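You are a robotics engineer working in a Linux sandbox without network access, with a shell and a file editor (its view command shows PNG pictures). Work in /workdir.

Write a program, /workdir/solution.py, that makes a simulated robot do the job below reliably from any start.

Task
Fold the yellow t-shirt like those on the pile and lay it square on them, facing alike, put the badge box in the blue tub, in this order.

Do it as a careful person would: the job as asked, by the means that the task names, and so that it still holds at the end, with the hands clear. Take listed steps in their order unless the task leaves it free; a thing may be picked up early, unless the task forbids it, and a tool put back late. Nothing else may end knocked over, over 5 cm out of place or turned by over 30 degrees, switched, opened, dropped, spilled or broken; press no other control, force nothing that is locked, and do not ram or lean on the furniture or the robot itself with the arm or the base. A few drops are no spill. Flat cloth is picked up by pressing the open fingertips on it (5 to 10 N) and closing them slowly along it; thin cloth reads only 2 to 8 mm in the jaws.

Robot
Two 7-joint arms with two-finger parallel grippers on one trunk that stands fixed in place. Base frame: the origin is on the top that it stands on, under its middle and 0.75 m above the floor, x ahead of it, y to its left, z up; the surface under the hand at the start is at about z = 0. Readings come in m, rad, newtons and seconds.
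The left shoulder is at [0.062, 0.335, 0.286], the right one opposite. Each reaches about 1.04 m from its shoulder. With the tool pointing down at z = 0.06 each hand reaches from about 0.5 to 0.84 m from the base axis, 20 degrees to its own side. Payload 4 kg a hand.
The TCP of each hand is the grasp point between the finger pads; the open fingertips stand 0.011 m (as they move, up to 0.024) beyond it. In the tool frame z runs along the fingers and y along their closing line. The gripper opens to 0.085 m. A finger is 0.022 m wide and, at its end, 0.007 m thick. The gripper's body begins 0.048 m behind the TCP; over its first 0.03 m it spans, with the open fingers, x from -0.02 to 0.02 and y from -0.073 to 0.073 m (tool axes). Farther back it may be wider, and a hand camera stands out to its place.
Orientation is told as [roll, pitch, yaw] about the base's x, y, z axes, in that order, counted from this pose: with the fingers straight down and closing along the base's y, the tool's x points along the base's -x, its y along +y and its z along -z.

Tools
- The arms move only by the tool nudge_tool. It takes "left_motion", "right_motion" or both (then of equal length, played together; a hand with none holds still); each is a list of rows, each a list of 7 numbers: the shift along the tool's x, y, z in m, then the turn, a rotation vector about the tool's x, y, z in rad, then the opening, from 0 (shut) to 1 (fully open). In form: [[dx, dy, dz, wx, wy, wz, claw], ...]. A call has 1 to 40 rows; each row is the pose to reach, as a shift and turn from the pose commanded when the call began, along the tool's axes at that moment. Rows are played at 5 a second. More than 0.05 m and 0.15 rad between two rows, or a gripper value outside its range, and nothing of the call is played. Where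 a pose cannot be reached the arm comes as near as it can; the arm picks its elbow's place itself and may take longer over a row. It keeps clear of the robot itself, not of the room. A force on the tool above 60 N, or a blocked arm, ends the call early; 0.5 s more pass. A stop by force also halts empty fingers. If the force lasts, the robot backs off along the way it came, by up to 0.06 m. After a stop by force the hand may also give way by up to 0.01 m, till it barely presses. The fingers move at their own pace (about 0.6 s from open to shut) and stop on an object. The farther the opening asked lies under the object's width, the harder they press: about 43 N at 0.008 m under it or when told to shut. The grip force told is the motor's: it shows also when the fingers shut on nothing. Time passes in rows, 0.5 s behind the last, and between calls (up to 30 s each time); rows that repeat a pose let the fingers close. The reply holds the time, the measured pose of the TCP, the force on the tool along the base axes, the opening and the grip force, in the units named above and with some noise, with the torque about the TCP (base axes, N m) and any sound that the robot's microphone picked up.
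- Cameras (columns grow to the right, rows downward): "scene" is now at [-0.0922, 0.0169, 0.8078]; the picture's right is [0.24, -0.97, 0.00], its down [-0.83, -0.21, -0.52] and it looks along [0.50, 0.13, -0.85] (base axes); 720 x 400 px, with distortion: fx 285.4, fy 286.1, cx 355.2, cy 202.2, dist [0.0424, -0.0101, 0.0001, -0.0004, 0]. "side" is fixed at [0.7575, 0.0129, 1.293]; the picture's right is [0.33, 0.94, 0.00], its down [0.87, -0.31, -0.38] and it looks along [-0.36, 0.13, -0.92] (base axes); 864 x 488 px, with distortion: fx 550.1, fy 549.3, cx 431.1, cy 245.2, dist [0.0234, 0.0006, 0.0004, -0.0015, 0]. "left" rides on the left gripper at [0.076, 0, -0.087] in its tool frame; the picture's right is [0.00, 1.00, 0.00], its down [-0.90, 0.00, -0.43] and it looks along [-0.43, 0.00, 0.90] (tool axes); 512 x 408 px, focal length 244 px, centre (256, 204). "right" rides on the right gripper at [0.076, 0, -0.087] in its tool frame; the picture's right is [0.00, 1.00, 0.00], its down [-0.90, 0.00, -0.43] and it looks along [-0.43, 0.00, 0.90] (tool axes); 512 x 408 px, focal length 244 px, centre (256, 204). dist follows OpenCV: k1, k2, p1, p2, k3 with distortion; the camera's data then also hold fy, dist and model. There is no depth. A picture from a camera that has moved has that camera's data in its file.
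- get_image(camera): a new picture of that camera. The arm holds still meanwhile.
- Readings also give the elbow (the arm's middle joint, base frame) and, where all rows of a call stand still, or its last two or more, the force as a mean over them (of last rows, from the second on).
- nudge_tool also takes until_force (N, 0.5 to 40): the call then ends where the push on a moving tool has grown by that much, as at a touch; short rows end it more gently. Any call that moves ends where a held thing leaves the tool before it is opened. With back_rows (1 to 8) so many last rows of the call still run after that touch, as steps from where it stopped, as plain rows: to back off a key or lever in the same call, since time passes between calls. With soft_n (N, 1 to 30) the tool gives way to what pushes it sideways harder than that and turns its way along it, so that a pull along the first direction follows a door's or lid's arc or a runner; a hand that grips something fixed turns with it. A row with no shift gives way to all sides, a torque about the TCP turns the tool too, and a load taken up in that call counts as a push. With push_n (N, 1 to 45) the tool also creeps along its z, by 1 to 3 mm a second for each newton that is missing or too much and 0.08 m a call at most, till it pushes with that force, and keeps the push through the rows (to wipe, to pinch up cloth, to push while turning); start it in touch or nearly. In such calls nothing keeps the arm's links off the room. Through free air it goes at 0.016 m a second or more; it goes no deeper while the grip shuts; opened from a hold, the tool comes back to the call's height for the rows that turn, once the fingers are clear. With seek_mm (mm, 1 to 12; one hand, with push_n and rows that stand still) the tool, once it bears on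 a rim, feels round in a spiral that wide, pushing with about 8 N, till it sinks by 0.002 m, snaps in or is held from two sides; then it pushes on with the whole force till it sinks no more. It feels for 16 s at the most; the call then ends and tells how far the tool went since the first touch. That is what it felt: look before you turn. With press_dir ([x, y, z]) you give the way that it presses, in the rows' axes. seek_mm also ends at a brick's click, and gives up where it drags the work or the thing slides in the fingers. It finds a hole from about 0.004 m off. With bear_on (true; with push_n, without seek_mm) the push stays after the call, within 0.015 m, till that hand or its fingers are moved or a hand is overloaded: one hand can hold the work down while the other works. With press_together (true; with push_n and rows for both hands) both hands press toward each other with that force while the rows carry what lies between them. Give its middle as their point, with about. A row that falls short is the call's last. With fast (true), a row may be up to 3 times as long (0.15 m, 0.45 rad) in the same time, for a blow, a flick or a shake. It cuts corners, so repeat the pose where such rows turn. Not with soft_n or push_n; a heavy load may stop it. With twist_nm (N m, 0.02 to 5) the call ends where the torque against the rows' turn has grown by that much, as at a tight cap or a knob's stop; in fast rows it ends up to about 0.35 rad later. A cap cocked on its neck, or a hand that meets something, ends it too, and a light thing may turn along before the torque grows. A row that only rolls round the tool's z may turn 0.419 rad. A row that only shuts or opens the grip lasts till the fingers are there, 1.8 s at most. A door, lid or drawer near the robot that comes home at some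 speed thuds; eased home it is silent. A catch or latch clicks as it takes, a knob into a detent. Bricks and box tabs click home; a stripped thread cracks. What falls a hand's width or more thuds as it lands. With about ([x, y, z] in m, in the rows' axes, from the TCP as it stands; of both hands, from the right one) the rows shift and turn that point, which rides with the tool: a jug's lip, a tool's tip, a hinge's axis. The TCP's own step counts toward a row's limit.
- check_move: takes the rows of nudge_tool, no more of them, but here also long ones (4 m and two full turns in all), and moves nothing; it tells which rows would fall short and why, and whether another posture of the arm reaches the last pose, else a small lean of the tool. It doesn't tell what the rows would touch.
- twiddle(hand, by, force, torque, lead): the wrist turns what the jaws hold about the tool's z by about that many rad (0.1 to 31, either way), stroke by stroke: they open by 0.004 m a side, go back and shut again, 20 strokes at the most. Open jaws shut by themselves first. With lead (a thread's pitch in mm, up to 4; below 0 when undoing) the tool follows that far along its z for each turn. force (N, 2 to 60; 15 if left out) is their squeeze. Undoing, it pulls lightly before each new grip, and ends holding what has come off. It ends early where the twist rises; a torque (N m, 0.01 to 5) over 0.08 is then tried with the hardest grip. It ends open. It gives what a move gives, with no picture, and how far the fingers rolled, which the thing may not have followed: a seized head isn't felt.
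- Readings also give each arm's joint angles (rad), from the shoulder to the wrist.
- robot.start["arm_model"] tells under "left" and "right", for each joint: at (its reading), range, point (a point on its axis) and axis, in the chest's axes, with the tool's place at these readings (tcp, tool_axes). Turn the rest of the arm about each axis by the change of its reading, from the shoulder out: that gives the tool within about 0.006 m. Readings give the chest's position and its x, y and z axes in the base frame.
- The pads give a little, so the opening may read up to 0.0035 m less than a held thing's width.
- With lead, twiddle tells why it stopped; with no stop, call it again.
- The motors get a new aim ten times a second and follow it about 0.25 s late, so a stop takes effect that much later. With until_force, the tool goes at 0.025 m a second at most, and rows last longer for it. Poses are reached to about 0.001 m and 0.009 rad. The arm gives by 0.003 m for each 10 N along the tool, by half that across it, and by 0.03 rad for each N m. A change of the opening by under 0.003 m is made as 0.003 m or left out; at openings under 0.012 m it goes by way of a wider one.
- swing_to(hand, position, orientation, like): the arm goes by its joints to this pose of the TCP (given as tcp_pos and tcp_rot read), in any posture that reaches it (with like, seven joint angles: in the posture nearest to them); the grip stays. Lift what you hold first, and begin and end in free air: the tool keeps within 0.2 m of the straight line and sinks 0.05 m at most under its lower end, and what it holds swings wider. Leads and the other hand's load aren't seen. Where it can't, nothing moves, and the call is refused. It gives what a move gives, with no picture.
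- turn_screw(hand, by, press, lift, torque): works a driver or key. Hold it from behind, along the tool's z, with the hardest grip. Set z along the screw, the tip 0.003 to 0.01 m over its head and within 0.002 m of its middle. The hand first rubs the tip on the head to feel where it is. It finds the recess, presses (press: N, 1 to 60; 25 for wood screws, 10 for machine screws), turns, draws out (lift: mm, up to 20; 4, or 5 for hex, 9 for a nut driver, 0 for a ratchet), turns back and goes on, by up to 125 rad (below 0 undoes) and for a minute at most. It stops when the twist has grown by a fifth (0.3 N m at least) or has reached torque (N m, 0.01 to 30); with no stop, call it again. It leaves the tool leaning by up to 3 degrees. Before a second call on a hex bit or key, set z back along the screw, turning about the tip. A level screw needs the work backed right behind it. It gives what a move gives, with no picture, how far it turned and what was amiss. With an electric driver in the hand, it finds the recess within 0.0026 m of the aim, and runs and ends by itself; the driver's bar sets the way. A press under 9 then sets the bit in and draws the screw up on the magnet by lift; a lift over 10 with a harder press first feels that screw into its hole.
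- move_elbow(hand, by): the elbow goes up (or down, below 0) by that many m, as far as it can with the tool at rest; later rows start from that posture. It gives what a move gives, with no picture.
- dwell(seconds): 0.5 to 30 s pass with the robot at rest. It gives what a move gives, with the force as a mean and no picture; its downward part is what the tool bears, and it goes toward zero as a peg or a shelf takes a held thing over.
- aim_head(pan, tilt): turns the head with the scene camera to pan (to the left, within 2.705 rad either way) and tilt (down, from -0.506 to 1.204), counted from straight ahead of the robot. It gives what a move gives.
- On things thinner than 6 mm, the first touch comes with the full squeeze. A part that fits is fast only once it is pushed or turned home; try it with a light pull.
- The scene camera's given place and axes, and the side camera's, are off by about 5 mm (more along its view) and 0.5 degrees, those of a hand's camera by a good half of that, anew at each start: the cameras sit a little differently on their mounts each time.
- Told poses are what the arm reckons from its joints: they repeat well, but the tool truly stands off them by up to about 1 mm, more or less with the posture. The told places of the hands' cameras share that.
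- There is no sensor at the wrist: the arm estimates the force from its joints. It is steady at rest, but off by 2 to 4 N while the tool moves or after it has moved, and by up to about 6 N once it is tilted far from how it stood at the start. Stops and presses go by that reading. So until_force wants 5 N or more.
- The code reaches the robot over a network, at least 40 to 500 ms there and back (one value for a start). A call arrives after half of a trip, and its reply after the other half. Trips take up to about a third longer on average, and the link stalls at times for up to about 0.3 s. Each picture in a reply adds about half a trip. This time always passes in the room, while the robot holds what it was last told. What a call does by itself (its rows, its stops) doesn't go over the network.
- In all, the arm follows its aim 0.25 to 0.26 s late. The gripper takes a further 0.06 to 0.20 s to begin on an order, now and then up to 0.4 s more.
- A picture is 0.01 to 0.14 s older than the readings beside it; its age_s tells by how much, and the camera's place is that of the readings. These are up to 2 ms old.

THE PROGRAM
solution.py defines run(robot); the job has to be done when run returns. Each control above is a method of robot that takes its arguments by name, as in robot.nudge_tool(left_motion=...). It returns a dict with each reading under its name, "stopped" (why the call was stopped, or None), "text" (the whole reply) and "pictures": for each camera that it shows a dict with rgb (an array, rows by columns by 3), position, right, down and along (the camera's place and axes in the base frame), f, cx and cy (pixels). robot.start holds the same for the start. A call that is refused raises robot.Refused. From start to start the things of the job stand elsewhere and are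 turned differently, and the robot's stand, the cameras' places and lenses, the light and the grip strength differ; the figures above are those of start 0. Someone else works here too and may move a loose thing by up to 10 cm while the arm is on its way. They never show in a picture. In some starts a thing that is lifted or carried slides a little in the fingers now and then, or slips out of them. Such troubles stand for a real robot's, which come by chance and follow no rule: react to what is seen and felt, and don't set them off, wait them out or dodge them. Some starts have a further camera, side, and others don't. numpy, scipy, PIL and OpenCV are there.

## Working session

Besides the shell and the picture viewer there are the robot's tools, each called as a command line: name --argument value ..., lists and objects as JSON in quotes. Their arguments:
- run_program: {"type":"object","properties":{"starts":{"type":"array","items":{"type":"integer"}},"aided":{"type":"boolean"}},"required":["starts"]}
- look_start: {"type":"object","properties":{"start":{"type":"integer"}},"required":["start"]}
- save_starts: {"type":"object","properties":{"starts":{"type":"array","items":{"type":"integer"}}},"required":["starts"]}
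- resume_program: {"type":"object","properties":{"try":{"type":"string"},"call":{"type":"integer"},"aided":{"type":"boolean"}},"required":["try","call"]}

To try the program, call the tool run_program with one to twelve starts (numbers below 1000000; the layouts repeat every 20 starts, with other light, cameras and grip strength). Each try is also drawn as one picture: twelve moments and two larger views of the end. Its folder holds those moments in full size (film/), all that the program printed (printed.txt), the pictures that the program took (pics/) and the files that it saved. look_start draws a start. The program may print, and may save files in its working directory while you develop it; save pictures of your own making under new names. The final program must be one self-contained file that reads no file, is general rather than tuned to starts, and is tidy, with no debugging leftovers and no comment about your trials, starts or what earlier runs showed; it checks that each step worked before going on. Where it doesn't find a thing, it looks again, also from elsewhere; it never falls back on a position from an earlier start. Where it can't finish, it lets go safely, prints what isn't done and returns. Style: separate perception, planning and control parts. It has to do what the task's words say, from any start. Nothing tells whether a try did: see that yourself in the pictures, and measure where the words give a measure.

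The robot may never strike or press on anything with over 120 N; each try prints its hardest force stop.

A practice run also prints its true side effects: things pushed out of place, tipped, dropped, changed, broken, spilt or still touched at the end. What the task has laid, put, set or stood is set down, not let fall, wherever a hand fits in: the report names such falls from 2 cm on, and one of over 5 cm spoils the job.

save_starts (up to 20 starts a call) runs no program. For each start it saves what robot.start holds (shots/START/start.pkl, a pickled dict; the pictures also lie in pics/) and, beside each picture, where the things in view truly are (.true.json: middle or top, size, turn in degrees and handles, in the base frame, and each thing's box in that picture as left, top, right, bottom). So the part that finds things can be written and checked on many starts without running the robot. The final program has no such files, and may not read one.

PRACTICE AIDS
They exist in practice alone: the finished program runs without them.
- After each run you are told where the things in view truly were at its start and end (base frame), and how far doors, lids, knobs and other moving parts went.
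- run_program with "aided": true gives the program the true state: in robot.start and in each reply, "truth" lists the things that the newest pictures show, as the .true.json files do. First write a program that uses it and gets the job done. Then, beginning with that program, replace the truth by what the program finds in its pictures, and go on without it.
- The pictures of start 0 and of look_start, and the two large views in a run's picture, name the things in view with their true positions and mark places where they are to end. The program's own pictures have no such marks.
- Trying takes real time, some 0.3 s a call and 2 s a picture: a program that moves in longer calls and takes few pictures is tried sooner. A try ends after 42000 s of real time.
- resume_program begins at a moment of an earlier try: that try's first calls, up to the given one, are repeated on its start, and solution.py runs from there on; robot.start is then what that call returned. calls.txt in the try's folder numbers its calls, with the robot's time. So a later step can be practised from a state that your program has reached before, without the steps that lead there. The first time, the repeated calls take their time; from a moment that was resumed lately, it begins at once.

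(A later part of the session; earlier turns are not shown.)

```bash
cd /workdir; ls; ls keep | tail -40; cmp solution.py keep/019_start108/solution.py && echo same_as_v17; tail -15 keep/023_start35/log.txt; echo; tail -15 keep/023_start107/log.txt
```

```text
__pycache__
build.sh
dev
keep
old
pics
runs
shots
sim
solution.py
src
start0
018_start37
018_start41
018_start42
018_start44
018_start47
019_start100
019_start101
019_start102
019_start103
019_start104
019_start105
019_start106
019_start107
019_start108
019_start109
019_start110
019_start111
022_start100
022_start101
022_start102
022_start104
022_start105
022_start107
022_start108
022_start109
022_start111
022_start30
022_start35
022_start4
023_start100
023_start101
023_start104
023_start105
023_start107
023_start108
023_start109
023_start30
023_start35
023_start4
doubled.pkl
same_as_v17
    desk.slide_board(y); log('RESULT', 'out' if y < .5 else 'home', state())
    ~~~~~~~~~~~~~~~~^^^
  File "solution.py", line 1152, in slide_board
    pile.origin = self.push('left', pile.origin + edge, goal + edge, BRUSHING, 90.0 * side,
                  ~~~~~~~~~^^^^^^^^^^^^^^^^^^^^^^^^^^^^^^^^^^^^^^^^^^^^^^^^^^^^^^^^^^^^^^^^
                            until_force=SLIDING_FORCE) - edge
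                            ^^^^^^^^^^^^^^^^^^^^^^^^^^
  File "solution.py", line 1128, in push
    rig.move({hand: back}, {hand: shifted(back, (0, 0, 0.18))})
    ~~~~~~~~^^^^^^^^^^^^^^^^^^^^^^^^^^^^^^^^^^^^^^^^^^^^^^^^^^^
  File "solution.py", line 965, in move
    raise Trouble('an arm did not get to its place')
<run_path>.Trouble: an arm did not get to its place

END 85.9 Sat Jan  2 22:09:54 2027

    desk.slide_board(y); log('RESULT', 'out' if y < .5 else 'home', state())
    ~~~~~~~~~~~~~~~~^^^
  File "solution.py", line 1152, in slide_board
    pile.origin = self.push('left', pile.origin + edge, goal + edge, BRUSHING, 90.0 * side,
                  ~~~~~~~~~^^^^^^^^^^^^^^^^^^^^^^^^^^^^^^^^^^^^^^^^^^^^^^^^^^^^^^^^^^^^^^^^
                            until_force=SLIDING_FORCE) - edge
                            ^^^^^^^^^^^^^^^^^^^^^^^^^^
  File "solution.py", line 1128, in push
    rig.move({hand: back}, {hand: shifted(back, (0, 0, 0.18))})
    ~~~~~~~~^^^^^^^^^^^^^^^^^^^^^^^^^^^^^^^^^^^^^^^^^^^^^^^^^^^
  File "solution.py", line 965, in move
    raise Trouble('an arm did not get to its place')
<run_path>.Trouble: an arm did not get to its place

END 217.7 Sat Jan  2 22:14:05 2027
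```

```bash
cd /workdir; cat src/e_desk.py; cat dev/p2.py
```

```text
# ================================================================ the job: the rigid things

LEFT_ZONE = np.array([[0.1, 0.3], [0.76, 0.94]])    # where the pile, the box and the tub are sought
RIGHT_ZONE = np.array([[0.2, -0.45], [0.6, 0.05]])  # where the basket's middle is sought
BASKET_ASIDE = -0.375           # y of the basket's middle while the shirt is spread out
PILE_NEAR = 0.325               # y of the pile's middle where both hands reach over it
FREE_UP_TO = 0.40               # y up to which the table is needed for the shirt
FREE_FROM = 0.195               # x from which on the fingers are clear of what lies round the arms' feet
RUN_UPS = (0.035, 0.06, 0.09)   # how far from what they are to push the fingers try to come down
SINK = 0.003                    # how much lower they go on their way to it
BRUSHING = -0.0015              # z of fingertips that brush the table, so as not to slip over the thin board
SLIDING_FORCE = 25.0            # N; if the board takes more, something has caught
OTHER_LOOKS = (((0.0, 0.0), 0.0), ((0.03, -0.06), 0.08), ((-0.06, 0.05), 0.08), ((0.0, -0.12), 0.14))


class Desk:
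    """Finds the rigid things, makes room among them, puts them back and moves the box."""

    def __init__(self, rig):
        self.rig = rig
        self.pile = self.basket = self.box = self.tray = self.tub = None
        self.homes = {}
        self.ink = None                 # the print on the pile's topmost shirt
        self.shirt_end = TABLE[0, 1]    # y up to which yellow cloth is not the pile's

    # ---------------------------------------------------------------- finding

    def search(self, hand, name, point, height, finder, yaw=0.0):
        for shift, rise in OTHER_LOOKS:
            self.rig.hop({hand: viewpoint(hand, np.add(point, shift), height + rise, yaw)})
            found = finder(self.rig.look(hand))
            if found is not None:
                return found
        raise Trouble(f'the {name} is not to be seen')

    def find_pile(self, near, top):
        zone = (np.maximum(near - (0.3, 0.25), (0.0, self.shirt_end)), np.minimum(near + (0.3, 0.25), TABLE[1] + 0.02))
        self.pile = self.search('left', 'pile', near, 0.4, lambda view: find_pile(view, zone, top), 90.0)
        return self.pile

    def find_basket(self):
        middle = RIGHT_ZONE.mean(0)
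        self.basket = self.search('right', 'basket', self.basket.origin if self.basket else middle, 0.42,
                                  lambda view: find_rim(view, BASKET, middle, 0.25, np.arange(-40, 41, 2)))
        return self.basket

    def find_small_thing(self, name, last, colour, size, foot):
        """Find the box or the tub from close by; if it is not known yet, from afar first."""
        def finder(view):
            return find_block(view, colour, size, foot, LEFT_ZONE)

        last = last or self.search('left', name, LEFT_ZONE.mean(0) + (0.17, 0), 0.36, finder)
        return self.search('left', name, last.origin, 0.2, finder)

    def find_box(self):
        self.box = self.find_small_thing('badge box', self.box, is_red, BOX, FLOOR_THICKNESS)
        return self.box

    def find_tub(self):
        self.tub = self.find_small_thing('blue tub', self.tub, is_blue, TUB, 0.0)
        return self.tub

    def find_tray(self):
        near = (self.tray or self.box).origin
        self.tray = self.search('left', 'tray', near, 0.22,
                                lambda view: find_rim(view, TRAY, near, 0.11, np.arange(-90, 90, 4)))
        return self.tray

    def survey(self):
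        """Find everything, and feel how high the pile is."""
        self.rig.unwind('right', viewpoint('right', RIGHT_ZONE.mean(0), 0.42))
        self.rig.unwind('left', viewpoint('left', LEFT_ZONE.mean(0) + (0.17, 0), 0.36))
        self.rig.aim_head((0.55, 0.085, 0.07))
        self.find_tub()
        self.find_box()
        self.find_tray()
        pile = self.find_pile(LEFT_ZONE.mean(0) + (-0.04, 0.1), 0.04)
        above = upright('left', at_height(pile.origin, pile.top + 0.04), 0.0)
        self.rig.hop({'left': above})
        self.rig.try_move({'left': shifted(above, (0, 0, -0.07))}, speed=0.025, until_force=6)
        self.homes['pile'] = self.find_pile(pile.origin, self.rig.tip('left')[2]).origin.copy()
        self.ink = read_print(self.rig.look('left'), self.pile)

    # ---------------------------------------------------------------- sliding

    def push(self, hand, start, end, z, yaw, **options):
        """Push with both open fingertips from a point to another, mainly along y; give the point that they get to."""
        def waypoint(point, height):
            return upright(hand, at_height(point, height - tip_shortfall(OPEN)), yaw, OPEN)

        rig, way = self.rig, np.array([0, np.sign(end[1] - start[1])])
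        for run_up in RUN_UPS:
            down = waypoint(start - run_up * way, z + SINK)
            rig.hop({hand: shifted(down, (0, 0, 0.08))}, clearance=0.18)
            rig.try_move({hand: down}, speed=0.025, until_force=8)
            if rig.tip(hand)[2] < down[2] + 0.003:
                rig.try_move({hand: down}, {hand: waypoint(start, z)}, {hand: waypoint(end, z)}, speed=0.1, **options)
                reached, back = rig.tip(hand)[:2], shifted(rig.now[hand], (*(-0.012 * way), SINK))
                rig.move({hand: back}, {hand: shifted(back, (0, 0, 0.18))})
                return reached
        raise Trouble('the fingers do not get down beside what is to be pushed')

    def slide_basket(self, y):
        """Push the basket's left wall from outside or inside till its middle is at y."""
        for _ in range(5):
            basket = self.find_basket()
            goal = np.array([self.homes.setdefault('basket', basket.origin)[0], y])
            if abs(basket.origin[1] - y) < 0.022:
                return
            wall = (0, BASKET[1] / 2 + np.sign(basket.origin[1] - y) * (FINGER_WIDTH / 2 + 0.002))
            basket.origin = self.push('right', basket.origin + wall, goal + wall, 0.014, 90.0) - wall
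        raise Trouble('the basket does not slide')

    def slide_board(self, y):
        """Push the board under the pile till its middle is at y."""
        goal = np.array([self.homes['pile'][0], y])
        for _ in range(6):
            pile = self.find_pile(self.pile.origin, self.pile.top)
            if abs(pile.origin[1] - y) < 0.035:
                return
            side = np.sign(pile.origin[1] - y)
            edge = (0, side * (BOARD[1] + FINGER_WIDTH) / 2)
            pile.origin = self.push('left', pile.origin + edge, goal + edge, BRUSHING, 90.0 * side,
                                    until_force=SLIDING_FORCE) - edge
        raise Trouble('the board does not slide')

    def bring_pile_up_to(self, shirt_end):
        """Slide the board to where both hands reach over it, but not onto the shirt, which ends at some y."""
        self.shirt_end = shirt_end
        try:
            self.slide_board(max(PILE_NEAR, shirt_end + BOARD[1] / 2))
        finally:
            self.shirt_end = TABLE[0, 1]

    def board_is_home(self):
        return abs(self.pile.origin[1] - self.homes['pile'][1]) < 0.05

    def free_zone(self):
        """The part of the table between the basket and the board."""
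        return np.array([(FREE_FROM, self.basket.corners()[:, 1].max() + 0.005),
                         (TABLE[1, 0], self.pile.origin[1] - BOARD[1] / 2)])

    def slide_tray(self, goal):
        """Drag the tray to a point by the box that stands in it."""
        for _ in range(4):
            tray = self.find_tray()
            self.homes.setdefault('tray', tray.origin.copy())
            if norm(tray.origin - goal) < 0.015:
                return
            self.grip_box()
            if not tray.covers(self.box.origin, -0.02):
                self.set_box_down(tray)
            grip = self.rig.now['left']
            play = 0.011 * unit(goal - tray.origin)
            ends = [upright('left', at_height(point, grip[2]), grip[3] - grip[5], grip[6]) for point in (goal + play, goal)]
            self.rig.move(*({'left': end} for end in ends), speed=0.06)
            self.let_box_go()
            tray.origin, self.box.origin = goal, goal
        raise Trouble('the tray does not slide')

    def make_room(self):
        corners = np.vstack([self.tray.corners(), self.box.corners()])
        board_end = Block(*self.pile.origin, self.pile.angle, BOARD).corners()[:, 0].max()
        if corners[:, 0].min() < board_end + 0.01 or corners[:, 1].min() < FREE_UP_TO:
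            extent = np.ptp(self.tray.corners(), axis=0) / 2
            self.slide_tray(np.array([max(self.tray.origin[0], board_end + 0.025 + extent[0]),
                                      self.tub.corners()[:, 1].min() - 0.012 - extent[1]]))
        self.slide_basket(BASKET_ASIDE)

    def put_back(self):
        self.rig.withdraw()
        self.slide_board(self.homes['pile'][1])
        self.slide_basket(self.homes['basket'][1])
        if 'tray' in self.homes:
            self.slide_tray(self.homes['tray'])

    def let_go(self):
        """Stand the box on whatever is under it, if it is in the hand, and lift the hands."""
        if self.holds_box():
            self.rig.try_move({'left': shifted(self.rig.now['left'], (0, 0, -0.07))}, speed=0.02, until_force=6)
            self.let_box_go()
        self.rig.withdraw()

    # ---------------------------------------------------------------- the box

    def holds_box(self):
        gap = self.rig.gap('left')
        return abs(gap - BOX[1]) < 0.007 and self.rig.state['left_grip_force'] > 5

    def grip_box(self):
        for _ in range(5):
            box = self.find_box()
            yaw = easy_yaw('left', box.origin, box.angle)
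            above, down = (upright('left', at_height(box.origin, z), yaw, OPEN) for z in (box.top + 0.02, 0.014))
            self.rig.hop({'left': above})
            again = find_block(self.rig.look('left'), is_red, BOX, FLOOR_THICKNESS, LEFT_ZONE)
            if again is None or norm(again.origin - box.origin) > 0.01:
                continue
            if self.rig.try_move({'left': down}, speed=0.025, until_force=8):
                self.rig.move({'left': shifted(down, gap=BOX[1] - 0.004), 'rows': 4}, {'rows': 2})
                if self.holds_box():
                    return
            self.let_box_go()
        raise Trouble('the badge box cannot be gripped')

    def set_box_down(self, vessel):
        """Carry the box low over the rims and lower it into the tray or the tub till it stands."""
        grip = self.rig.now['left'].copy()
        over = upright('left', at_height(vessel.origin, grip[2] + TUB[2] + 0.008),
                       easy_yaw('left', vessel.origin, vessel.angle), grip[6])
        self.rig.move({'left': shifted(grip, (0, 0, over[2] - grip[2]))}, {'left': over}, speed=0.12)
        if not self.holds_box():
            raise Trouble('the badge box slipped out')
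        self.rig.try_move({'left': shifted(over, (0, 0, grip[2] - over[2] - 0.008))}, speed=0.02, until_force=6)
        if self.rig.tip('left')[2] > grip[2] + 0.02:
            self.rig.hop({'left': shifted(grip, (0, 0, 0.01))}, {'left': grip, 'speed': 0.03}, clearance=over[2])
            raise Trouble('the badge box did not go in')
        self.box.origin = vessel.origin.copy()

    def let_box_go(self):
        loose = shifted(self.rig.now['left'], gap=max(self.rig.gap('left'), BOX[1] + 0.014))
        self.rig.move({'left': loose}, {'rows': 2}, {'left': shifted(loose, (0, 0, 0.09)), 'speed': 0.15})

    def put_box_in_tub(self):
        for _ in range(4):
            tub = self.find_tub()
            if tub.covers(self.find_box().origin, -0.015):
                return
            self.grip_box()
            try:
                self.set_box_down(tub)
            except Trouble as trouble:
                print(f'Trying again: {trouble}.')
            self.let_box_go()
        raise Trouble('the badge box does not stay in the tub')


def dev_run(robot):
    rig = Rig(robot); desk = Desk(rig); desk.survey(); desk.slide_basket = lambda y: None; desk.make_room()
    def state():
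        tr = [d for d in LAST[0].get('truth') or []]
        b = [t for t in tr if t['name'] == 'shirt board']; p = [t for t in tr if t['name'] == 'folded yellow t-shirt']
        if not b or not p: return None
        p = min(p, key=lambda t: t['centre'][2]); return b[0]['centre'][0], b[0]['centre'][1], b[0]['yaw'], round(p['centre'][1] - b[0]['centre'][1], 3)
    LAST = [None]; note = robot.note
    def noted(name, kw, r):
        note(name, kw, r)
        if name == 'get_image': LAST[0] = r
        if name == 'nudge_tool' and kw.get('until_force') == 25:
            log('SLID', r['left_tcp_pos'], 'F', r['left_force'], (r['stopped'] or '')[:60])
    robot.note = noted
    for k in range(6):
        for y in (0.40, desk.homes['pile'][1]):
            desk.slide_board(y); log('RESULT', 'out' if y < .5 else 'home', state())
    if 'tray' in desk.homes: desk.slide_tray(desk.homes['tray'])
```

```bash
cd /workdir; cat src/a_head.py src/d_control.py
```

```text
"""Fold the yellow t-shirt onto the pile, then put the badge box in the blue tub.

The shirt is lifted and regripped by its lowest point until it hangs from two opposite corners. It
is laid out flat with the print up, and its lower half is folded under. Then it is pinched along one
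side fold and let down on the pile in a zigzag, which tucks both sides under. The basket, the pile's
board and the box's tray are slid aside as far as the work needs, and slid back afterwards.

Lengths are in m and angles in degrees, in the base frame, unless said otherwise.
"""
from itertools import combinations

import cv2
import numpy as np
from scipy import ndimage
from scipy.optimize import least_squares, minimize
from scipy.spatial.transform import Rotation

# ================================================================ what is known beforehand

HANDS = ('left', 'right')
OTHER = {'left': 'right', 'right': 'left'}
SIDE = {'left': 1, 'right': -1}
SHOULDER = {hand: np.array([0.06, 0.33 * SIDE[hand], 0.286]) for hand in HANDS}
HEAD = np.array([-0.16, 0.0, 0.875])
FINGERS_DOWN = np.diag([-1.0, 1.0, -1.0])
OPEN = 0.085
FINGER_WIDTH = 0.022
TIP = 0.024                     # shut fingertips beyond the TCP
CAMERA = np.array([0.076, 0.0, -0.111])     # a hand's camera in the tool's axes, from the fingertips
SIGHT = np.array([-0.2, 0.0, 1.0])          # the middle of what it sees past the fingers
UPPER_ARM, FOREARM, WRIST_TO_TIP = 0.421, 0.314, 0.334
WRIST_REACH = (0.30, 0.705)     # easy distances from shoulder to wrist
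WRIST_BEND, WRIST_ROLL = 103.0, 150.0
ROW_TIME = 0.2

TABLE = np.array([[0.0, -0.44], [0.74, 0.92]])      # nearest right and farthest left corner
BASKET = (0.31, 0.24, 0.06)
BOARD = (0.39, 0.32, 0.006)     # under the pile
BOX = (0.075, 0.05, 0.03)
TRAY = (0.105, 0.085, 0.009)
TUB = (0.15, 0.11, 0.035)
FLOOR_THICKNESS = 0.004         # of the tray and the tub

# Points of the flat shirt are (u, v): u from the middle outward, v from the neck downward.
TOP_EDGE = np.array([(0.0, 0.02), (0.04, 0.016), (0.077, 0.001), (0.092, 0.013), (0.212, 0.063), (0.374, 0.17)])
HALF_SPAN, HALF_WIDTH, SHIRT_LENGTH = 0.374, 0.235, 0.68
PRINT_ZONE = np.array([[-0.1, 0.11], [0.1, 0.3]])


class Trouble(Exception):
    """A step did not work out."""


def persist(step, recover, tries=3):
    """Do a step; after trouble, recover and try it again."""
    for tries_left in reversed(range(tries)):
        try:
            return step()
        except Trouble as trouble:
            recover()
            if not tries_left:
                raise
            print(f'Trying again: {trouble}.')


# ================================================================ geometry

def norm(vector):
    return float(np.linalg.norm(vector))


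def unit(vector):
    return np.asarray(vector, float) / (norm(vector) + 1e-12)


def heading(vector):
    return float(np.degrees(np.arctan2(vector[1], vector[0])))


def direction(angle):
    return np.array([np.cos(np.radians(angle)), np.sin(np.radians(angle))])


def wrap(angle, period=360.0):
    return (angle + period / 2) % period - period / 2


def at_height(points, z):
    points = np.asarray(points, float)[..., :2]
    return np.concatenate([points, np.full(points.shape[:-1] + (1,), float(z))], -1)


def grid(low, high, cell):
    """Points of a plane, indexed by their first and then their second coordinate."""
    return np.stack(np.meshgrid(*(np.arange(a, b, cell) for a, b in zip(low, high)), indexing='ij'), -1)


class Place:
    """A flat thing's own axes on the table: the first points to `angle`, the second to its left."""

    def __init__(self, x, y, angle):
        self.origin = np.array([x, y], float)
        self.angle = float(angle)
        self.axes = np.array([direction(angle), direction(angle + 90)])

    def world(self, points):
        return self.origin + np.asarray(points, float) @ self.axes

    def local(self, points):
        return (np.asarray(points, float)[..., :2] - self.origin) @ self.axes.T


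class Block(Place):
    """An upright box-shaped thing."""

    def __init__(self, x, y, angle, size, foot=0.0):
        super().__init__(x, y, angle)
        self.size = np.array(size, float)
        self.foot, self.top = foot, foot + size[2]

    def corners(self, margin=0.0):
        return self.world(np.array([(1, 1), (-1, 1), (-1, -1), (1, -1)]) * (self.size[:2] / 2 + margin))

    def vertices(self):
        return np.vstack([at_height(self.corners(), z) for z in (self.foot, self.top)])

    def covers(self, points, margin=0.0):
        return (abs(self.local(points)) < self.size[:2] / 2 + margin).all(-1)


def collar_place(pile):
    """The (u, v) axes of the pile's topmost shirt."""
    return Place(*pile.world((-pile.size[0] / 2, 0)), pile.angle - 90)


def top_edge(u):
    """The points of the shirt's neckline and shoulders at some u."""
    return np.stack([u, np.interp(np.abs(u), *TOP_EDGE.T)], -1)


# ================================================================ control

ELBOW_UP = (0.3, 0.0, 1.5, 0.0, 1.3, 0.0)               # angles of all joints but the first, in rad
REACHING_IN = (-0.6, 0.6, 0.1, 2.0, -1.4, 1.7, -0.5)    # those of an arm whose hand points level and inward
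CLOTH_GAPS = (0.0003, 0.03)                             # what shut jaws read with cloth in them


class Rig:
    """Both arms and the head, driven through waypoints."""

    def __init__(self, robot):
        self.robot = robot
        self.state = robot.start
        self.now = {}
        for hand in HANDS:
            self.now[hand] = np.array([0, 0, 0, 0, 90, 180, min(self.gap(hand), OPEN)], float)
            self._adopt_measured(hand)

    def _order(self, control, **arguments):
        try:
            self.state = control(**arguments)
        except self.robot.Refused as refusal:
            raise Trouble(f'the robot refused a move ({refusal})') from refusal

    def gap(self, hand):
        return float(self.state[hand + '_width'])

    def holds_cloth(self, hand):
        return self.now[hand][6] == 0 and CLOTH_GAPS[0] < self.gap(hand) < CLOTH_GAPS[1]

    def force(self, hand):
        return np.array(self.state[hand + '_force'], float)

    def overloaded(self):
        return 'force' in (self.state['stopped'] or '') or max(norm(self.force(hand)) for hand in HANDS) > 15

    def tip(self, hand):
        return self.now[hand][:3].copy()

    def _measured(self, hand):
        axes = Rotation.from_euler('xyz', self.state[hand + '_tcp_rot']).as_matrix() @ FINGERS_DOWN
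        return np.array(self.state[hand + '_tcp_pos']) + TIP * axes[:, 2], axes

    def _adopt_measured(self, hand):
        tip, axes = self._measured(hand)
        guess = self.now[hand][3:6].copy()

        def misfit(angles):
            return np.r_[Rotation.from_matrix(axes.T @ tool_axes(*angles)).as_rotvec(), 5e-4 * (angles - guess)]

        self.now[hand] = np.r_[tip, least_squares(misfit, guess).x, self.now[hand][6]]

    def swing(self, hand, waypoint, posture):
        """Go to a waypoint by the joints, into the posture nearest to seven joint angles."""
        axes = tool_axes(*waypoint[3:6])
        self._order(self.robot.swing_to, hand=hand, position=(waypoint[:3] - TIP * axes[:, 2]).tolist(),
                    orientation=Rotation.from_matrix(axes @ FINGERS_DOWN).as_euler('xyz').tolist(), like=list(posture))
        self.now[hand] = np.r_[waypoint[:6], self.now[hand][6]]
        self._adopt_measured(hand)

    def unwind(self, hand, waypoint):
        """Swing to a waypoint with the elbow up, or to one near it if the robot finds no way there."""
        for shift in ((0, 0, 0), (0, 0, -0.06), (-0.06, 0, -0.03), (-0.03, -0.08, -0.03)):
            goal = upright(hand, waypoint[:3] + shift)
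            try:
                return self.swing(hand, goal, (-float(np.radians(goal[3])) * SIDE[hand], *ELBOW_UP))
            except Trouble as trouble:
                print(f'Trying again: {trouble}.')
        raise Trouble(f'the {hand} arm cannot be unwound')

    def turn_level(self, hand, waypoint):
        """Bring an empty hand to a level waypoint, by the joints if the robot finds a way."""
        try:
            self.swing(hand, waypoint + (0, 0, 0, 0, 4, 0, 0), REACHING_IN)     # the dip avoids gimbal lock
        except Trouble:
            self.hop({hand: waypoint})

    def settle(self, goals):
        """Go to waypoints with empty hands, and straighten an arm that has wound itself up."""
        self.hop(goals)
        for hand, waypoint in goals.items():
            joints = self.state[hand + '_joint angles']
            if joints[1] < -0.1 or max(abs(joints[2]), abs(joints[4])) > 1.3:
                self.unwind(hand, waypoint)
                self.hop({hand: waypoint})

    def _rows(self, hand, track):
        """Rows for nudge_tool, and whether they are too long for plain rows."""
        track = np.vstack([self.now[hand], track])
        axes = np.array([tool_axes(*waypoint[3:6]) for waypoint in track])
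        tcps = track[:, :3] - TIP * axes[:, :, 2]
        turns = Rotation.from_matrix(axes[0].T @ axes)
        too_long = (np.linalg.norm(np.diff(tcps, axis=0), axis=1).max() > 0.049
                    or (turns[:-1].inv() * turns[1:]).magnitude().max() > 0.145)
        rows = np.c_[(tcps - tcps[0]) @ axes[0], turns.as_rotvec(), np.clip(track[:, 6] / OPEN, 0, 1)]
        return rows[1:].tolist(), bool(too_long)

    def _split_sharp_turns(self, tracks):
        """The tracks with rows put in wherever one row would turn a tool too far."""
        full = {hand: np.vstack([self.now[hand], track]) for hand, track in tracks.items()}
        turns = [Rotation.from_matrix([tool_axes(*waypoint[3:6]) for waypoint in track]) for track in full.values()]
        parts = np.ceil(np.max([(r[:-1].inv() * r[1:]).magnitude() for r in turns], 0) / 0.36 + 1e-9)
        return {hand: resample(track, parts, 1) for hand, track in full.items()}

    def play(self, tracks, **options):
        """Play one waypoint a row; tell whether the hands arrived. Options go to nudge_tool."""
        tracks = self._split_sharp_turns(tracks)
        for first in range(0, len(next(iter(tracks.values()))), 40):
            arguments = dict(options)
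            for hand, track in tracks.items():
                arguments[hand + '_motion'], too_long = self._rows(hand, track[first:first + 40])
                if too_long:
                    arguments['fast'] = True
            self._order(self.robot.nudge_tool, **arguments)
            arrived = not self.state['stopped']
            for hand, track in tracks.items():
                self.now[hand] = track[first:first + 40][-1].copy()
                tip, axes = self._measured(hand)
                askew = Rotation.from_matrix(axes.T @ tool_axes(*self.now[hand][3:6])).magnitude()
                arrived = arrived and norm(tip - self.tip(hand)) < 0.015 and askew < 0.08
            for hand in tracks:
                astray = norm(self._measured(hand)[0] - self.tip(hand)) > 0.003 and norm(self.force(hand)) < 4
                if options or astray or not arrived:
                    self._adopt_measured(hand)
            if not arrived:
                return False
        return True

    def try_move(self, *legs, speed=0.4, calm=1, **options):
        """Play legs in turn. A leg maps hands to waypoints and may set its 'speed' and least 'rows'."""
        hands = [hand for hand in HANDS if any(hand in leg for leg in legs)]
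        keys, rows = [np.array([self.now[hand] for hand in hands])], []
        for leg in legs:
            keys.append(np.array([leg.get(hand, last) for hand, last in zip(hands, keys[-1])]))
            step = keys[-1] - keys[-2]
            turn = abs(np.c_[step[:, 3:6], step[:, 3] - step[:, 5]]).max()
            travel = np.linalg.norm(step[:, :3], axis=1).max() / (leg.get('speed', speed) * ROW_TIME)
            rows.append(np.ceil(max(leg.get('rows', 1), travel, turn / 16) - 1e-6))
        track = resample(np.reshape(keys, (len(keys), -1)), rows, calm)
        return self.play({hand: track[:, 7 * i:7 * i + 7] for i, hand in enumerate(hands)}, **options)

    def move(self, *legs, **options):
        if not self.try_move(*legs, **options):
            raise Trouble('an arm did not get to its place')

    def hop(self, goals, *legs, clearance=0.11):
        """Go to waypoints by way of a safe height, then play further legs."""
        def raised(waypoints):
            return {hand: shifted(waypoints[hand], (0, 0, max(clearance - waypoints[hand][2], 0))) for hand in goals}

        route = [leg for leg, end in ((raised(self.now), self.now), (raised(goals), goals))
                 if any(end[hand][2] < clearance - 0.005 for hand in goals)]
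        self.move(*route, goals, *legs)

    def carry(self, hold, *stances, speed=0.3, calm=6):
        """Take a two-handed hold through stances, easing in from the tools' present poses."""
        tracks = hold.tracks(stances, speed, calm)
        for hand, track in tracks.items():
            fade = np.linspace(1, 0, min(len(track), 8) + 1)[1:, None]
            track[:len(fade), :6] += fade * (self.now[hand] - hold.waypoints(hold.stance)[hand])[:6]
        hold.stance = np.array(stances[-1], float)
        for _ in range(3):
            if self.play(tracks):
                return
            if self.overloaded() or not all(self.holds_cloth(hand) for hand in HANDS):
                break
            reached = sum(np.linalg.norm(tracks[hand][:, :3] - self.tip(hand), axis=1) for hand in HANDS).argmin()
            tracks = {hand: track[min(reached + 1, len(track) - 1):] for hand, track in tracks.items()}
        if max(norm(track[-1, :3] - self.tip(hand)) for hand, track in tracks.items()) > 0.03:
            raise Trouble('the hands did not get to their place with the shirt')

    def tauten(self, hold, span):
        """Lift a hold that is too narrow, and widen it to a span or till the cloth between the hands pulls."""
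        if span - hold.span < 0.008:
            return
        self.carry(hold, hold.stance + (0, 0, 0.04, 0), calm=1)
        step = np.r_[direction(hold.stance[3]), 0] * (span - hold.span) / 2
        arrived = self.try_move({hand: shifted(self.now[hand], SIDE[hand] * step) for hand in HANDS},
                                speed=0.02, until_force=5)
        hold.span = norm(self.tip('left') - self.tip('right')) - (0 if arrived else 0.005)

    def withdraw(self):
        """Take the open hands up and aside."""
        self.hop({hand: upright(hand, (0.42, 0.35 * SIDE[hand], 0.35), gap=OPEN) for hand in HANDS})

    def _limbs(self, camera):
        """Capsules round the parts of the arms that may stand in a camera's way."""
        limbs = []
        for hand in HANDS:
            if hand != camera:
                tip, axes = self._measured(hand)
                elbow, wrist = np.array(self.state[hand + '_elbow']), tip - WRIST_TO_TIP * axes[:, 2]
                palm = tip - 0.11 * axes[:, 2]
                limbs += [(at_height(SHOULDER[hand], 0), SHOULDER[hand], 0.06), (SHOULDER[hand], elbow, 0.075),
                          (elbow, wrist, 0.07), (wrist, palm, 0.06), (palm, palm + 0.08 * axes[:, 0], 0.06),
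                          (palm, tip - 0.02 * axes[:, 2], 0.04 + self.gap(hand) / 2)]
        return limbs

    def look(self, camera):
        picture = self.robot.get_image(camera=camera)['pictures'][camera]
        return View(picture, self._limbs(camera), self.gap(camera) if camera in HANDS else None)

    def aim_head(self, point):
        offset = np.asarray(point, float) - HEAD
        self._order(self.robot.aim_head, pan=float(np.arctan2(offset[1], offset[0])),
                    tilt=float(np.arctan2(-offset[2], norm(offset[:2]))))
```

```bash
cd /workdir; ls keep/023_start35; for l in 35 107; do echo == $l; tail -4 keep/023_start$l/calls.jsonl | cut -c1-1500; grep -n "SLID\|RESULT" keep/023_start$l/log.txt | tail -5; done; cat build.sh
```

```text
calls.jsonl
calls.txt
film
film.png
log.txt
pics
printed.txt
solution.py
== 35
{"n": 31, "name": "nudge_tool", "kw": {"left_motion": [[-0.019687451303005195, 2.3643175761074213e-06, 0.01833333333333331, -1.6253047732375578e-18, -3.2568122496812806e-18, 0.26179938779914935, 1.0], [-0.039374902606010447, 4.7286351521593315e-06, 0.036666666666666674, -3.924255779297248e-18, -6.202026933360931e-18, 0.5235987755982987, 1.0], [-0.05906235390901564, 7.092952728266752e-06, 0.054999999999999986, -6.890071678473149e-18, -8.779415773979838e-18, 0.7853981633974483, 1.0], [-0.07874980521202084, 9.457270304374174e-06, 0.07333333333333335, -1.0523711473745968e-17, -1.0925651971840652e-17, 1.0471975511965976, 1.0], [-0.09843725651502602, 1.1821587880426083e-05, 0.09166666666666666, -1.4834129796134314e-17, -1.2567733041149916e-17, 1.3089969389957472, 1.0], [-0.11812470781803128, 1.4185905456533504e-05, 0.10999999999999997, -1.9838937354855848e-17, -1.3619717158789617e-17, 1.5707963267948968, 1.0], [-0.13781215912103648, 1.6550223032640925e-05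, 0.12833333333333333, -2.5565552749257667e-17, -1.3978451347774323e-17, 1.8325957145940461, 1.0], [-0.15749961042404173, 1.8914540608692837e-05, 0.1466666666666667, -3.20529948293339e-17, -1.35178200440282e-17, 2.0943951023931957, 1.0], [-0.17718706172704693, 2.1278858184800257e-05, 0.165, -3.935455955311324e-17, -1.2080799873604944e-17, 2.3561944901923453, 1.0], [-0.1968745130300521, 2.3643175760907676e-05, 0.18333333333333338, -4.754177632923654e-17, -9.468205421864e-18, 2.6179938779914944, 1.0], [-0.21656196433305733, 2.6007493
{"n": 32, "name": "nudge_tool", "kw": {"until_force": 8, "left_motion": [[-0.00018609606872141464, -9.840070631402038e-05, 0.004841223417931448, 0.0001593307636913392, 5.009437939699728e-05, -0.0005196925588925446, 1.0], [-0.0003722005845874141, -0.00019680415898913967, 0.009682447505332663, 0.0003185208835596901, 0.00010062346798758735, -0.0010393845852197578, 1.0], [-0.0005583135429516044, -0.0002952103721562432, 0.01452367226216171, 0.0004775694795954508, 0.00015158697693056316, -0.0015590760717301487, 1.0], [-0.0007444349391463225, -0.00039361935993907654, 0.019364897688376636, 0.0006364756723076906, 0.00020298461582030541, -0.002078767011173923, 1.0], [-0.0009305647684827494, -0.0004920311364545216, 0.024206123783935465, 0.0007952385827250525, 0.00025481609268707177, -0.0025984573963039473, 1.0], [-0.0011167030262509083, -0.0005904457158123198, 0.0290473505487962, 0.000953857332400002, 0.0003070811139984262, -0.0031181472198740425, 1.0], [-0.001302849707719719, -0.0006888631121150153, 0.033888577982916814, 0.0011123310434097212, 0.00035977938465953373, -0.0036378364746410393, 1.0], [-0.0014890048081369445, -0.0007872833394581781, 0.038729806086255286, 0.0012706588383603603, 0.0004129106080145995, -0.004157525153361644, 1.0], [-0.001675168322729189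, -0.0008857064119300711, 0.043571034858769564, 0.0014288398403877185, 0.00046647448584709675, -0.004677213248797399, 1.0], [-0.0018613402467019821, -0.0009841323436119815, 0.04841226430041758, 0.0015868731731621198, 0.000520470
{"n": 33, "name": "nudge_tool", "kw": {"until_force": 25.0, "left_motion": [[-0.0004643204590335972, -0.00027548334895844887, -0.0003981440285156532, -0.004140331612692081, -0.0016530098957957243, 0.002202765631166762, 1.0], [-0.017966740438507888, -0.0003078837326611887, 0.0010729933128755178, -0.00414033161269208, -0.0016530098957957266, 0.0022027656311669865, 1.0], [-0.035469160417982155, -0.0003402841163639286, 0.0025441306542666815, -0.004140331612692079, -0.0016530098957957301, 0.0022027656311667428, 1.0], [-0.05484108044443163, -0.00027731773023771943, 0.00251175956551939, -0.004140331612692078, -0.0016530098957957334, 0.0022027656311667185, 1.0], [-0.07421300047088114, -0.00021435134411151036, 0.0024793884767720983, -0.004140331612692077, -0.0016530098957957364, 0.002202765631166936, 1.0], [-0.09358492049733064, -0.00015138495798530132, 0.0024470173880248064, -0.004140331612692077, -0.0016530098957957403, 0.0022027656311665493, 1.0], [-0.11295684052378015, -8.841857185909227e-05, 0.002414646299277515, -0.0041403316126920765, -0.0016530098957957433, 0.0022027656311667705, 1.0], [-0.13232876055022966, -2.5452185732883235e-05, 0.002382275210530223, -0.0041403316126920765, -0.0016530098957957464, 0.0022027656311668893, 1.0], [-0.15170068057667915, 3.75142003933258e-05, 0.0023499041217829313, -0.004140331612692077, -0.00165300989579575, 0.002202765631166761, 1.0], [-0.17107260060312865, 0.00010048058651953486, 0.0023175330330356433, -0.004140331612692077, -0.00165300989579
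{"n": 34, "name": "nudge_tool", "kw": {"left_motion": [[0.012011497742966757, -6.4108474488762995e-06, -0.002953621653451865, 0.0, 0.0, 0.0, 1.0], [0.012243634939986045, 0.0003006027800143232, -0.06295238709870342, 0.0, 0.0, 0.0, 1.0], [0.012475772137005332, 0.0006076164074775227, -0.12295115254395496, 0.0, 0.0, 0.0, 1.0], [0.012707909334024619, 0.0009146300349407222, -0.1829499179892065, 0.0, 0.0, 0.0, 1.0]], "fast": true}, "r": {"stopped": "stopped in row 3 (left hand): the held thing left the tool; the commanded pose is now the measured one", "text": "t: 85.9\nleft_tcp_pos: [0.376, 0.5474, 0.1011]\nleft_tcp_rot: [0.004, 0.005, 1.574]\nleft_force: [-0.7, -0.4, 0.1]\nleft_wrist_torque: [0.06, -0.08, -0.29]\nleft_width: 0.0853\nleft_grip_force: 0.0\nleft_joint angles: [-1.021, 0.557, -0.578, 1.991, 0.447, 0.726, 1.737]\nleft_elbow: [0.1689, 0.5198, 0.6449]\nright_tcp_pos: [0.4301, -0.1902, 0.4435]\nright_tcp_rot: [0.0, -0.002, -2.78]\nright_force: [0.2, -0.5, 1.6]\nright_wrist_torque: [0.13, -0.06, 0.0]\nright_width: 0.0853\nright_grip_force: 0.2\nright_joint angles: [0.349, 0.208, -0.012, 1.187, 0.003, 1.749, 0.0]\nright_elbow: [0.1429, -0.305, 0.6981]\nleft joints allow a turn about the tool's z of: [2.094, -6.283]\nchest position: [0.0, 0.0002, 0.2858]\nchest axes: [[1.0, 0.0, 0.0], [0.0, 1.0, 0.0], [0.0, 0.0, 1.0]]\nhead pan, tilt: [0.119, 0.843]\nstopped in row 3 (left hand): the held thing left the tool; the commanded pose is now the measured one", "t": 85.9, "left_tcp_
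40:SLID [0.3773, 0.5748, 0.0124] F [0.5, 8.0, 3.3] 
48:RESULT out (0.38, 0.404, 91.0, 0.014)
56:SLID [0.3763, 0.5546, 0.0091] F [1.5, -9.9, 7.9] 
66:    desk.slide_board(y); log('RESULT', 'out' if y < .5 else 'home', state())
71:                            until_force=SLIDING_FORCE) - edge
== 107
{"n": 75, "name": "nudge_tool", "kw": {"left_motion": [[-0.019611035664876323, 2.848605314907012e-06, 0.018333333333333313, -1.5498519113962864e-18, -3.2391773003932535e-18, 0.26179938779914946, 1.0], [-0.03922207132975259, 5.697210629758513e-06, 0.03666666666666668, -3.771809941617734e-18, -6.1805980920758005e-18, 0.5235987755982989, 1.0], [-0.05883310699462892, 8.545815944665525e-06, 0.05499999999999999, -6.659781761683463e-18, -8.767946032432318e-18, 0.7853981633974485, 1.0], [-0.07844414265950524, 1.1394421259572537e-05, 0.07333333333333336, -1.0215360477081719e-17, -1.0938009415173401e-17, 1.047197551196598, 1.0], [-0.09805517832438157, 1.4243026574424036e-05, 0.09166666666666667, -1.444810196168184e-17, -1.2618121535870042e-17, 1.3089969389957474, 1.0], [-0.11766621398925783, 1.709163188933105e-05, 0.10999999999999999, -1.9376206753798775e-17, -1.3722927421106073e-17, 1.5707963267948963, 1.0], [-0.13727724965413415, 1.9940237204238062e-05, 0.12833333333333335, -2.50276943932748e-17, -1.4150158933087407e-17, 1.8325957145940461, 1.0], [-0.15688828531901042, 2.2788842519089562e-05, 0.14666666666666672, -3.144222139659931e-17, -1.3774952748111232e-17, 2.0943951023931957, 1.0], [-0.17649932098388674, 2.5637447833996573e-05, 0.16500000000000004, -3.867378950417945e-17, -1.244200648335992e-17, 2.356194490192345, 1.0], [-0.19611035664876308, 2.8486053148903584e-05, 0.1833333333333334, -4.679474309779328e-17, -9.95447285659427e-18, 2.617993877991494, 1.0], [-0.21572139231363938,
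{"n": 76, "name": "nudge_tool", "kw": {"until_force": 8, "left_motion": [[-1.070479983144118e-19, 2.8683743213402946e-19, 0.0050000000000000044, 0.0, 0.0, 0.0, 1.0], [-2.1409599662882332e-19, 5.736748642680582e-19, 0.009999999999999995, 0.0, 0.0, 0.0, 1.0], [-3.2114399494323482e-19, 8.6051229640208685e-19, 0.014999999999999986, 0.0, 0.0, 0.0, 1.0], [-4.2819199325764664e-19, 1.1473497285361163e-18, 0.01999999999999999, 0.0, 0.0, 0.0, 1.0], [-5.352399915720584e-19, 1.4341871606701458e-18, 0.024999999999999994, 0.0, 0.0, 0.0, 1.0], [-6.422879898864702e-19, 1.7210245928041752e-18, 0.03, 0.0, 0.0, 0.0, 1.0], [-7.4933598820088185e-19, 2.0078620249382043e-18, 0.034999999999999996, 0.0, 0.0, 0.0, 1.0], [-8.563839865152936e-19, 2.2946994570722334e-18, 0.039999999999999994, 0.0, 0.0, 0.0, 1.0], [-9.634319848297052e-19, 2.5815368892062625e-18, 0.04499999999999999, 0.0, 0.0, 0.0, 1.0], [-1.070479983144117e-18, 2.868374321340292e-18, 0.049999999999999996, 0.0, 0.0, 0.0, 1.0], [-1.1775279814585286e-18, 3.155211753474321e-18, 0.05499999999999999, 0.0, 0.0, 0.0, 1.0], [-1.2845759797729403e-18, 3.44204918560835e-18, 0.05999999999999999, 0.0, 0.0, 0.0, 1.0], [-1.3916239780873523e-18, 3.72888661774238e-18, 0.065, 0.0, 0.0, 0.0, 1.0], [-1.498671976401764e-18, 4.0157240498764094e-18, 0.07, 0.0, 0.0, 0.0, 1.0], [-1.6057199747161753e-18, 4.302561482010438e-18, 0.07499999999999998, 0.0, 0.0, 0.0, 1.0], [-1.7127679730305873e-18, 4.5893989141444676e-18, 0.08, 0.0, 0.0, 0.0, 1.0]]}, "r": {"stopped": nu
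{"n": 77, "name": "nudge_tool", "kw": {"until_force": 25.0, "left_motion": [[-0.000607630105227265, -0.00037818951215839417, 0.002099686694987952, 0.002881106886924821, 0.0010554554586307467, -0.0017995869249273003, 1.0], [-0.018106012729646744, -0.0003510464908113561, 0.003618195432469266, 0.0028811068869248222, 0.0010554554586307443, -0.0017995869249275178, 1.0], [-0.03560439535406619, -0.00032390346946431807, 0.005136704169950579, 0.002881106886924823, 0.0010554554586307409, -0.0017995869249271094, 1.0], [-0.05516325448172992, 8.41950792134425e-05, 0.005158473189793596, 0.002881106886924824, 0.0010554554586307378, -0.0017995869249273564, 1.0], [-0.07472211360939368, 0.0004922936278912032, 0.0051802422096366135, 0.0028811068869248244, 0.0010554554586307341, -0.001799586924927128, 1.0], [-0.09428097273705743, 0.0009003921765689638, 0.00520201122947963, 0.002881106886924825, 0.0010554554586307313, -0.0017995869249273176, 1.0], [-0.1138398318647212, 0.0013084907252467247, 0.0052237802493226475, 0.0028811068869248244, 0.0010554554586307274, -0.0017995869249270745, 1.0], [-0.13339869099238497, 0.0017165892739244852, 0.005245549269165665, 0.002881106886924825, 0.001055455458630724, -0.0017995869249270314, 1.0], [-0.15295755012004872, 0.0021246878226022455, 0.005267318289008682, 0.002881106886924825, 0.001055455458630721, -0.0017995869249273118, 1.0], [-0.17251640924771247, 0.0025327863712800063, 0.005289087308851699, 0.002881106886924825, 0.0010554554586307175, -0.001799586924927
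{"n": 78, "name": "nudge_tool", "kw": {"left_motion": [[0.012012495351102973, -6.497065740492711e-05, -0.0029488530403202775, 0.0, 0.0, 0.0, 1.0], [0.012270148471521235, 0.0002710725462026612, -0.06294735877033698, 0.0, 0.0, 0.0, 1.0], [0.012527801591939496, 0.0006071157498102495, -0.12294586450035369, 0.0, 0.0, 0.0, 1.0], [0.012785454712357758, 0.0009431589534178376, -0.18294437023037038, 0.0, 0.0, 0.0, 1.0]], "fast": true}, "r": {"stopped": "stopped in row 3 (left hand): the held thing left the tool; the commanded pose is now the measured one", "text": "t: 217.7\nleft_tcp_pos: [0.3742, 0.5467, 0.1018]\nleft_tcp_rot: [0.0, 0.004, 1.569]\nleft_force: [-2.3, -0.1, -1.4]\nleft_wrist_torque: [-0.12, -0.35, -0.13]\nleft_width: 0.0851\nleft_grip_force: 0.1\nleft_joint angles: [-0.929, 0.518, -0.436, 2.004, 0.33, 0.689, 1.855]\nleft_elbow: [0.1791, 0.4979, 0.6532]\nright_tcp_pos: [0.4302, -0.1897, 0.4437]\nright_tcp_rot: [-0.003, -0.003, -2.779]\nright_force: [0.0, -0.5, -1.4]\nright_wrist_torque: [0.18, -0.03, -0.05]\nright_width: 0.0851\nright_grip_force: 0.1\nright_joint angles: [0.384, 0.209, 0.038, 1.182, -0.012, 1.754, 0.014]\nright_elbow: [0.1431, -0.3021, 0.6971]\nleft joints allow a turn about the tool's z of: [2.094, -6.283]\nchest position: [-0.0001, -0.0001, 0.2859]\nchest axes: [[1.0, 0.0, 0.0], [0.0, 1.0, 0.0], [0.0, 0.0, 1.0]]\nhead pan, tilt: [0.117, 0.845]\nstopped in row 3 (left hand): the held thing left the tool; the commanded pose is now the measured one", "t":
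124:SLID [0.3772, 0.575, 0.0121] F [-1.6, 5.7, 1.9] 
132:RESULT out (0.382, 0.404, 90.0, 0.013)
140:SLID [0.3749, 0.5542, 0.0095] F [-2.1, -8.9, 8.5] 
150:    desk.slide_board(y); log('RESULT', 'out' if y < .5 else 'home', state())
155:                            until_force=SLIDING_FORCE) - edge
#!/bin/bash
# build.sh            -> final solution.py
# build.sh MIN file   -> dev build with watchdog
cd /workdir
if [ $# -eq 0 ]; then cat src/?_*.py > solution.py
else m=$1; shift; { cat src/?_*.py; echo; echo "DEADLINE = $(( $(date +%s) + m*60 ))"; cat dev/tail.py "$@"; } > solution.py; fi
python3 -m py_compile solution.py && echo built $(date) $(wc -l < solution.py)
```

```bash
cd /workdir; cp solution.py /tmp/solution_v17.py; cat > solution.py <<'E'
def run(robot):
    raise SystemError('clock check only')
E
```

```text
(no output)
```

run_program --starts '[0]' --aided true

```text
start 0: the program crashed; ended at 0 s after 0 calls; force stops 0; side effects: none; picture: runs/024_start0/film.png
truly, at the start (base frame, m): yellow t-shirt middle [0.398, -0.129, 0.05], its own corners (two of the hem, then the upper outer ends) [[0.357, -0.226, 0.006], [0.374, -0.195, 0.006], [0.438, -0.226, 0.035], [0.425, -0.224, 0.008]], the middle of its top edge [0.42, -0.07, 0.083], 13% lying open; badge box middle [0.669, 0.55, 0.019], turned 81.0 degrees; fair tub top [0.657, 0.706, 0.004], turned 88.0 degrees; shirt basket middle [0.404, -0.125, 0.03], turned 90.0 degrees; folded yellow t-shirt middle [0.376, 0.734, 0.035], turned 93.0 degrees; helper tray middle [0.669, 0.55, 0.005], turned 77.0 degrees; folded yellow t-shirt middle [0.372, 0.728, 0.015], turned 90.0 degrees; yellow plug middle [0.147, 0.425, 0.012], turned -91.0 degrees; shirt board middle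 [0.378, 0.732, 0.003], turned 91.0 degrees
truly, at the end (base frame, m): yellow t-shirt middle [0.398, -0.129, 0.05], its own corners (two of the hem, then the upper outer ends) [[0.357, -0.226, 0.006], [0.374, -0.195, 0.006], [0.438, -0.226, 0.035], [0.425, -0.224, 0.008]], the middle of its top edge [0.42, -0.07, 0.083], 13% lying open; badge box middle [0.669, 0.55, 0.019], turned 81.0 degrees; fair tub top [0.657, 0.706, 0.004], turned 88.0 degrees; shirt basket middle [0.404, -0.125, 0.03], turned 90.0 degrees; folded yellow t-shirt middle [0.376, 0.734, 0.035], turned 93.0 degrees; helper tray middle [0.669, 0.55, 0.005], turned 77.0 degrees; folded yellow t-shirt middle [0.372, 0.728, 0.015], turned 90.0 degrees; yellow plug middle [0.147, 0.425, 0.012], turned -91.0 degrees; shirt board middle [0.378, 0.732, 0.003], turned 91.0 degrees
Traceback (most recent call last):
  File "solution.py", line 2, in run
    raise SystemError('clock check only')
SystemError: clock check only
```

```bash
cd /workdir; cp /tmp/solution_v17.py solution.py; cmp solution.py keep/019_start108/solution.py && echo restored
```

```text
restored
```

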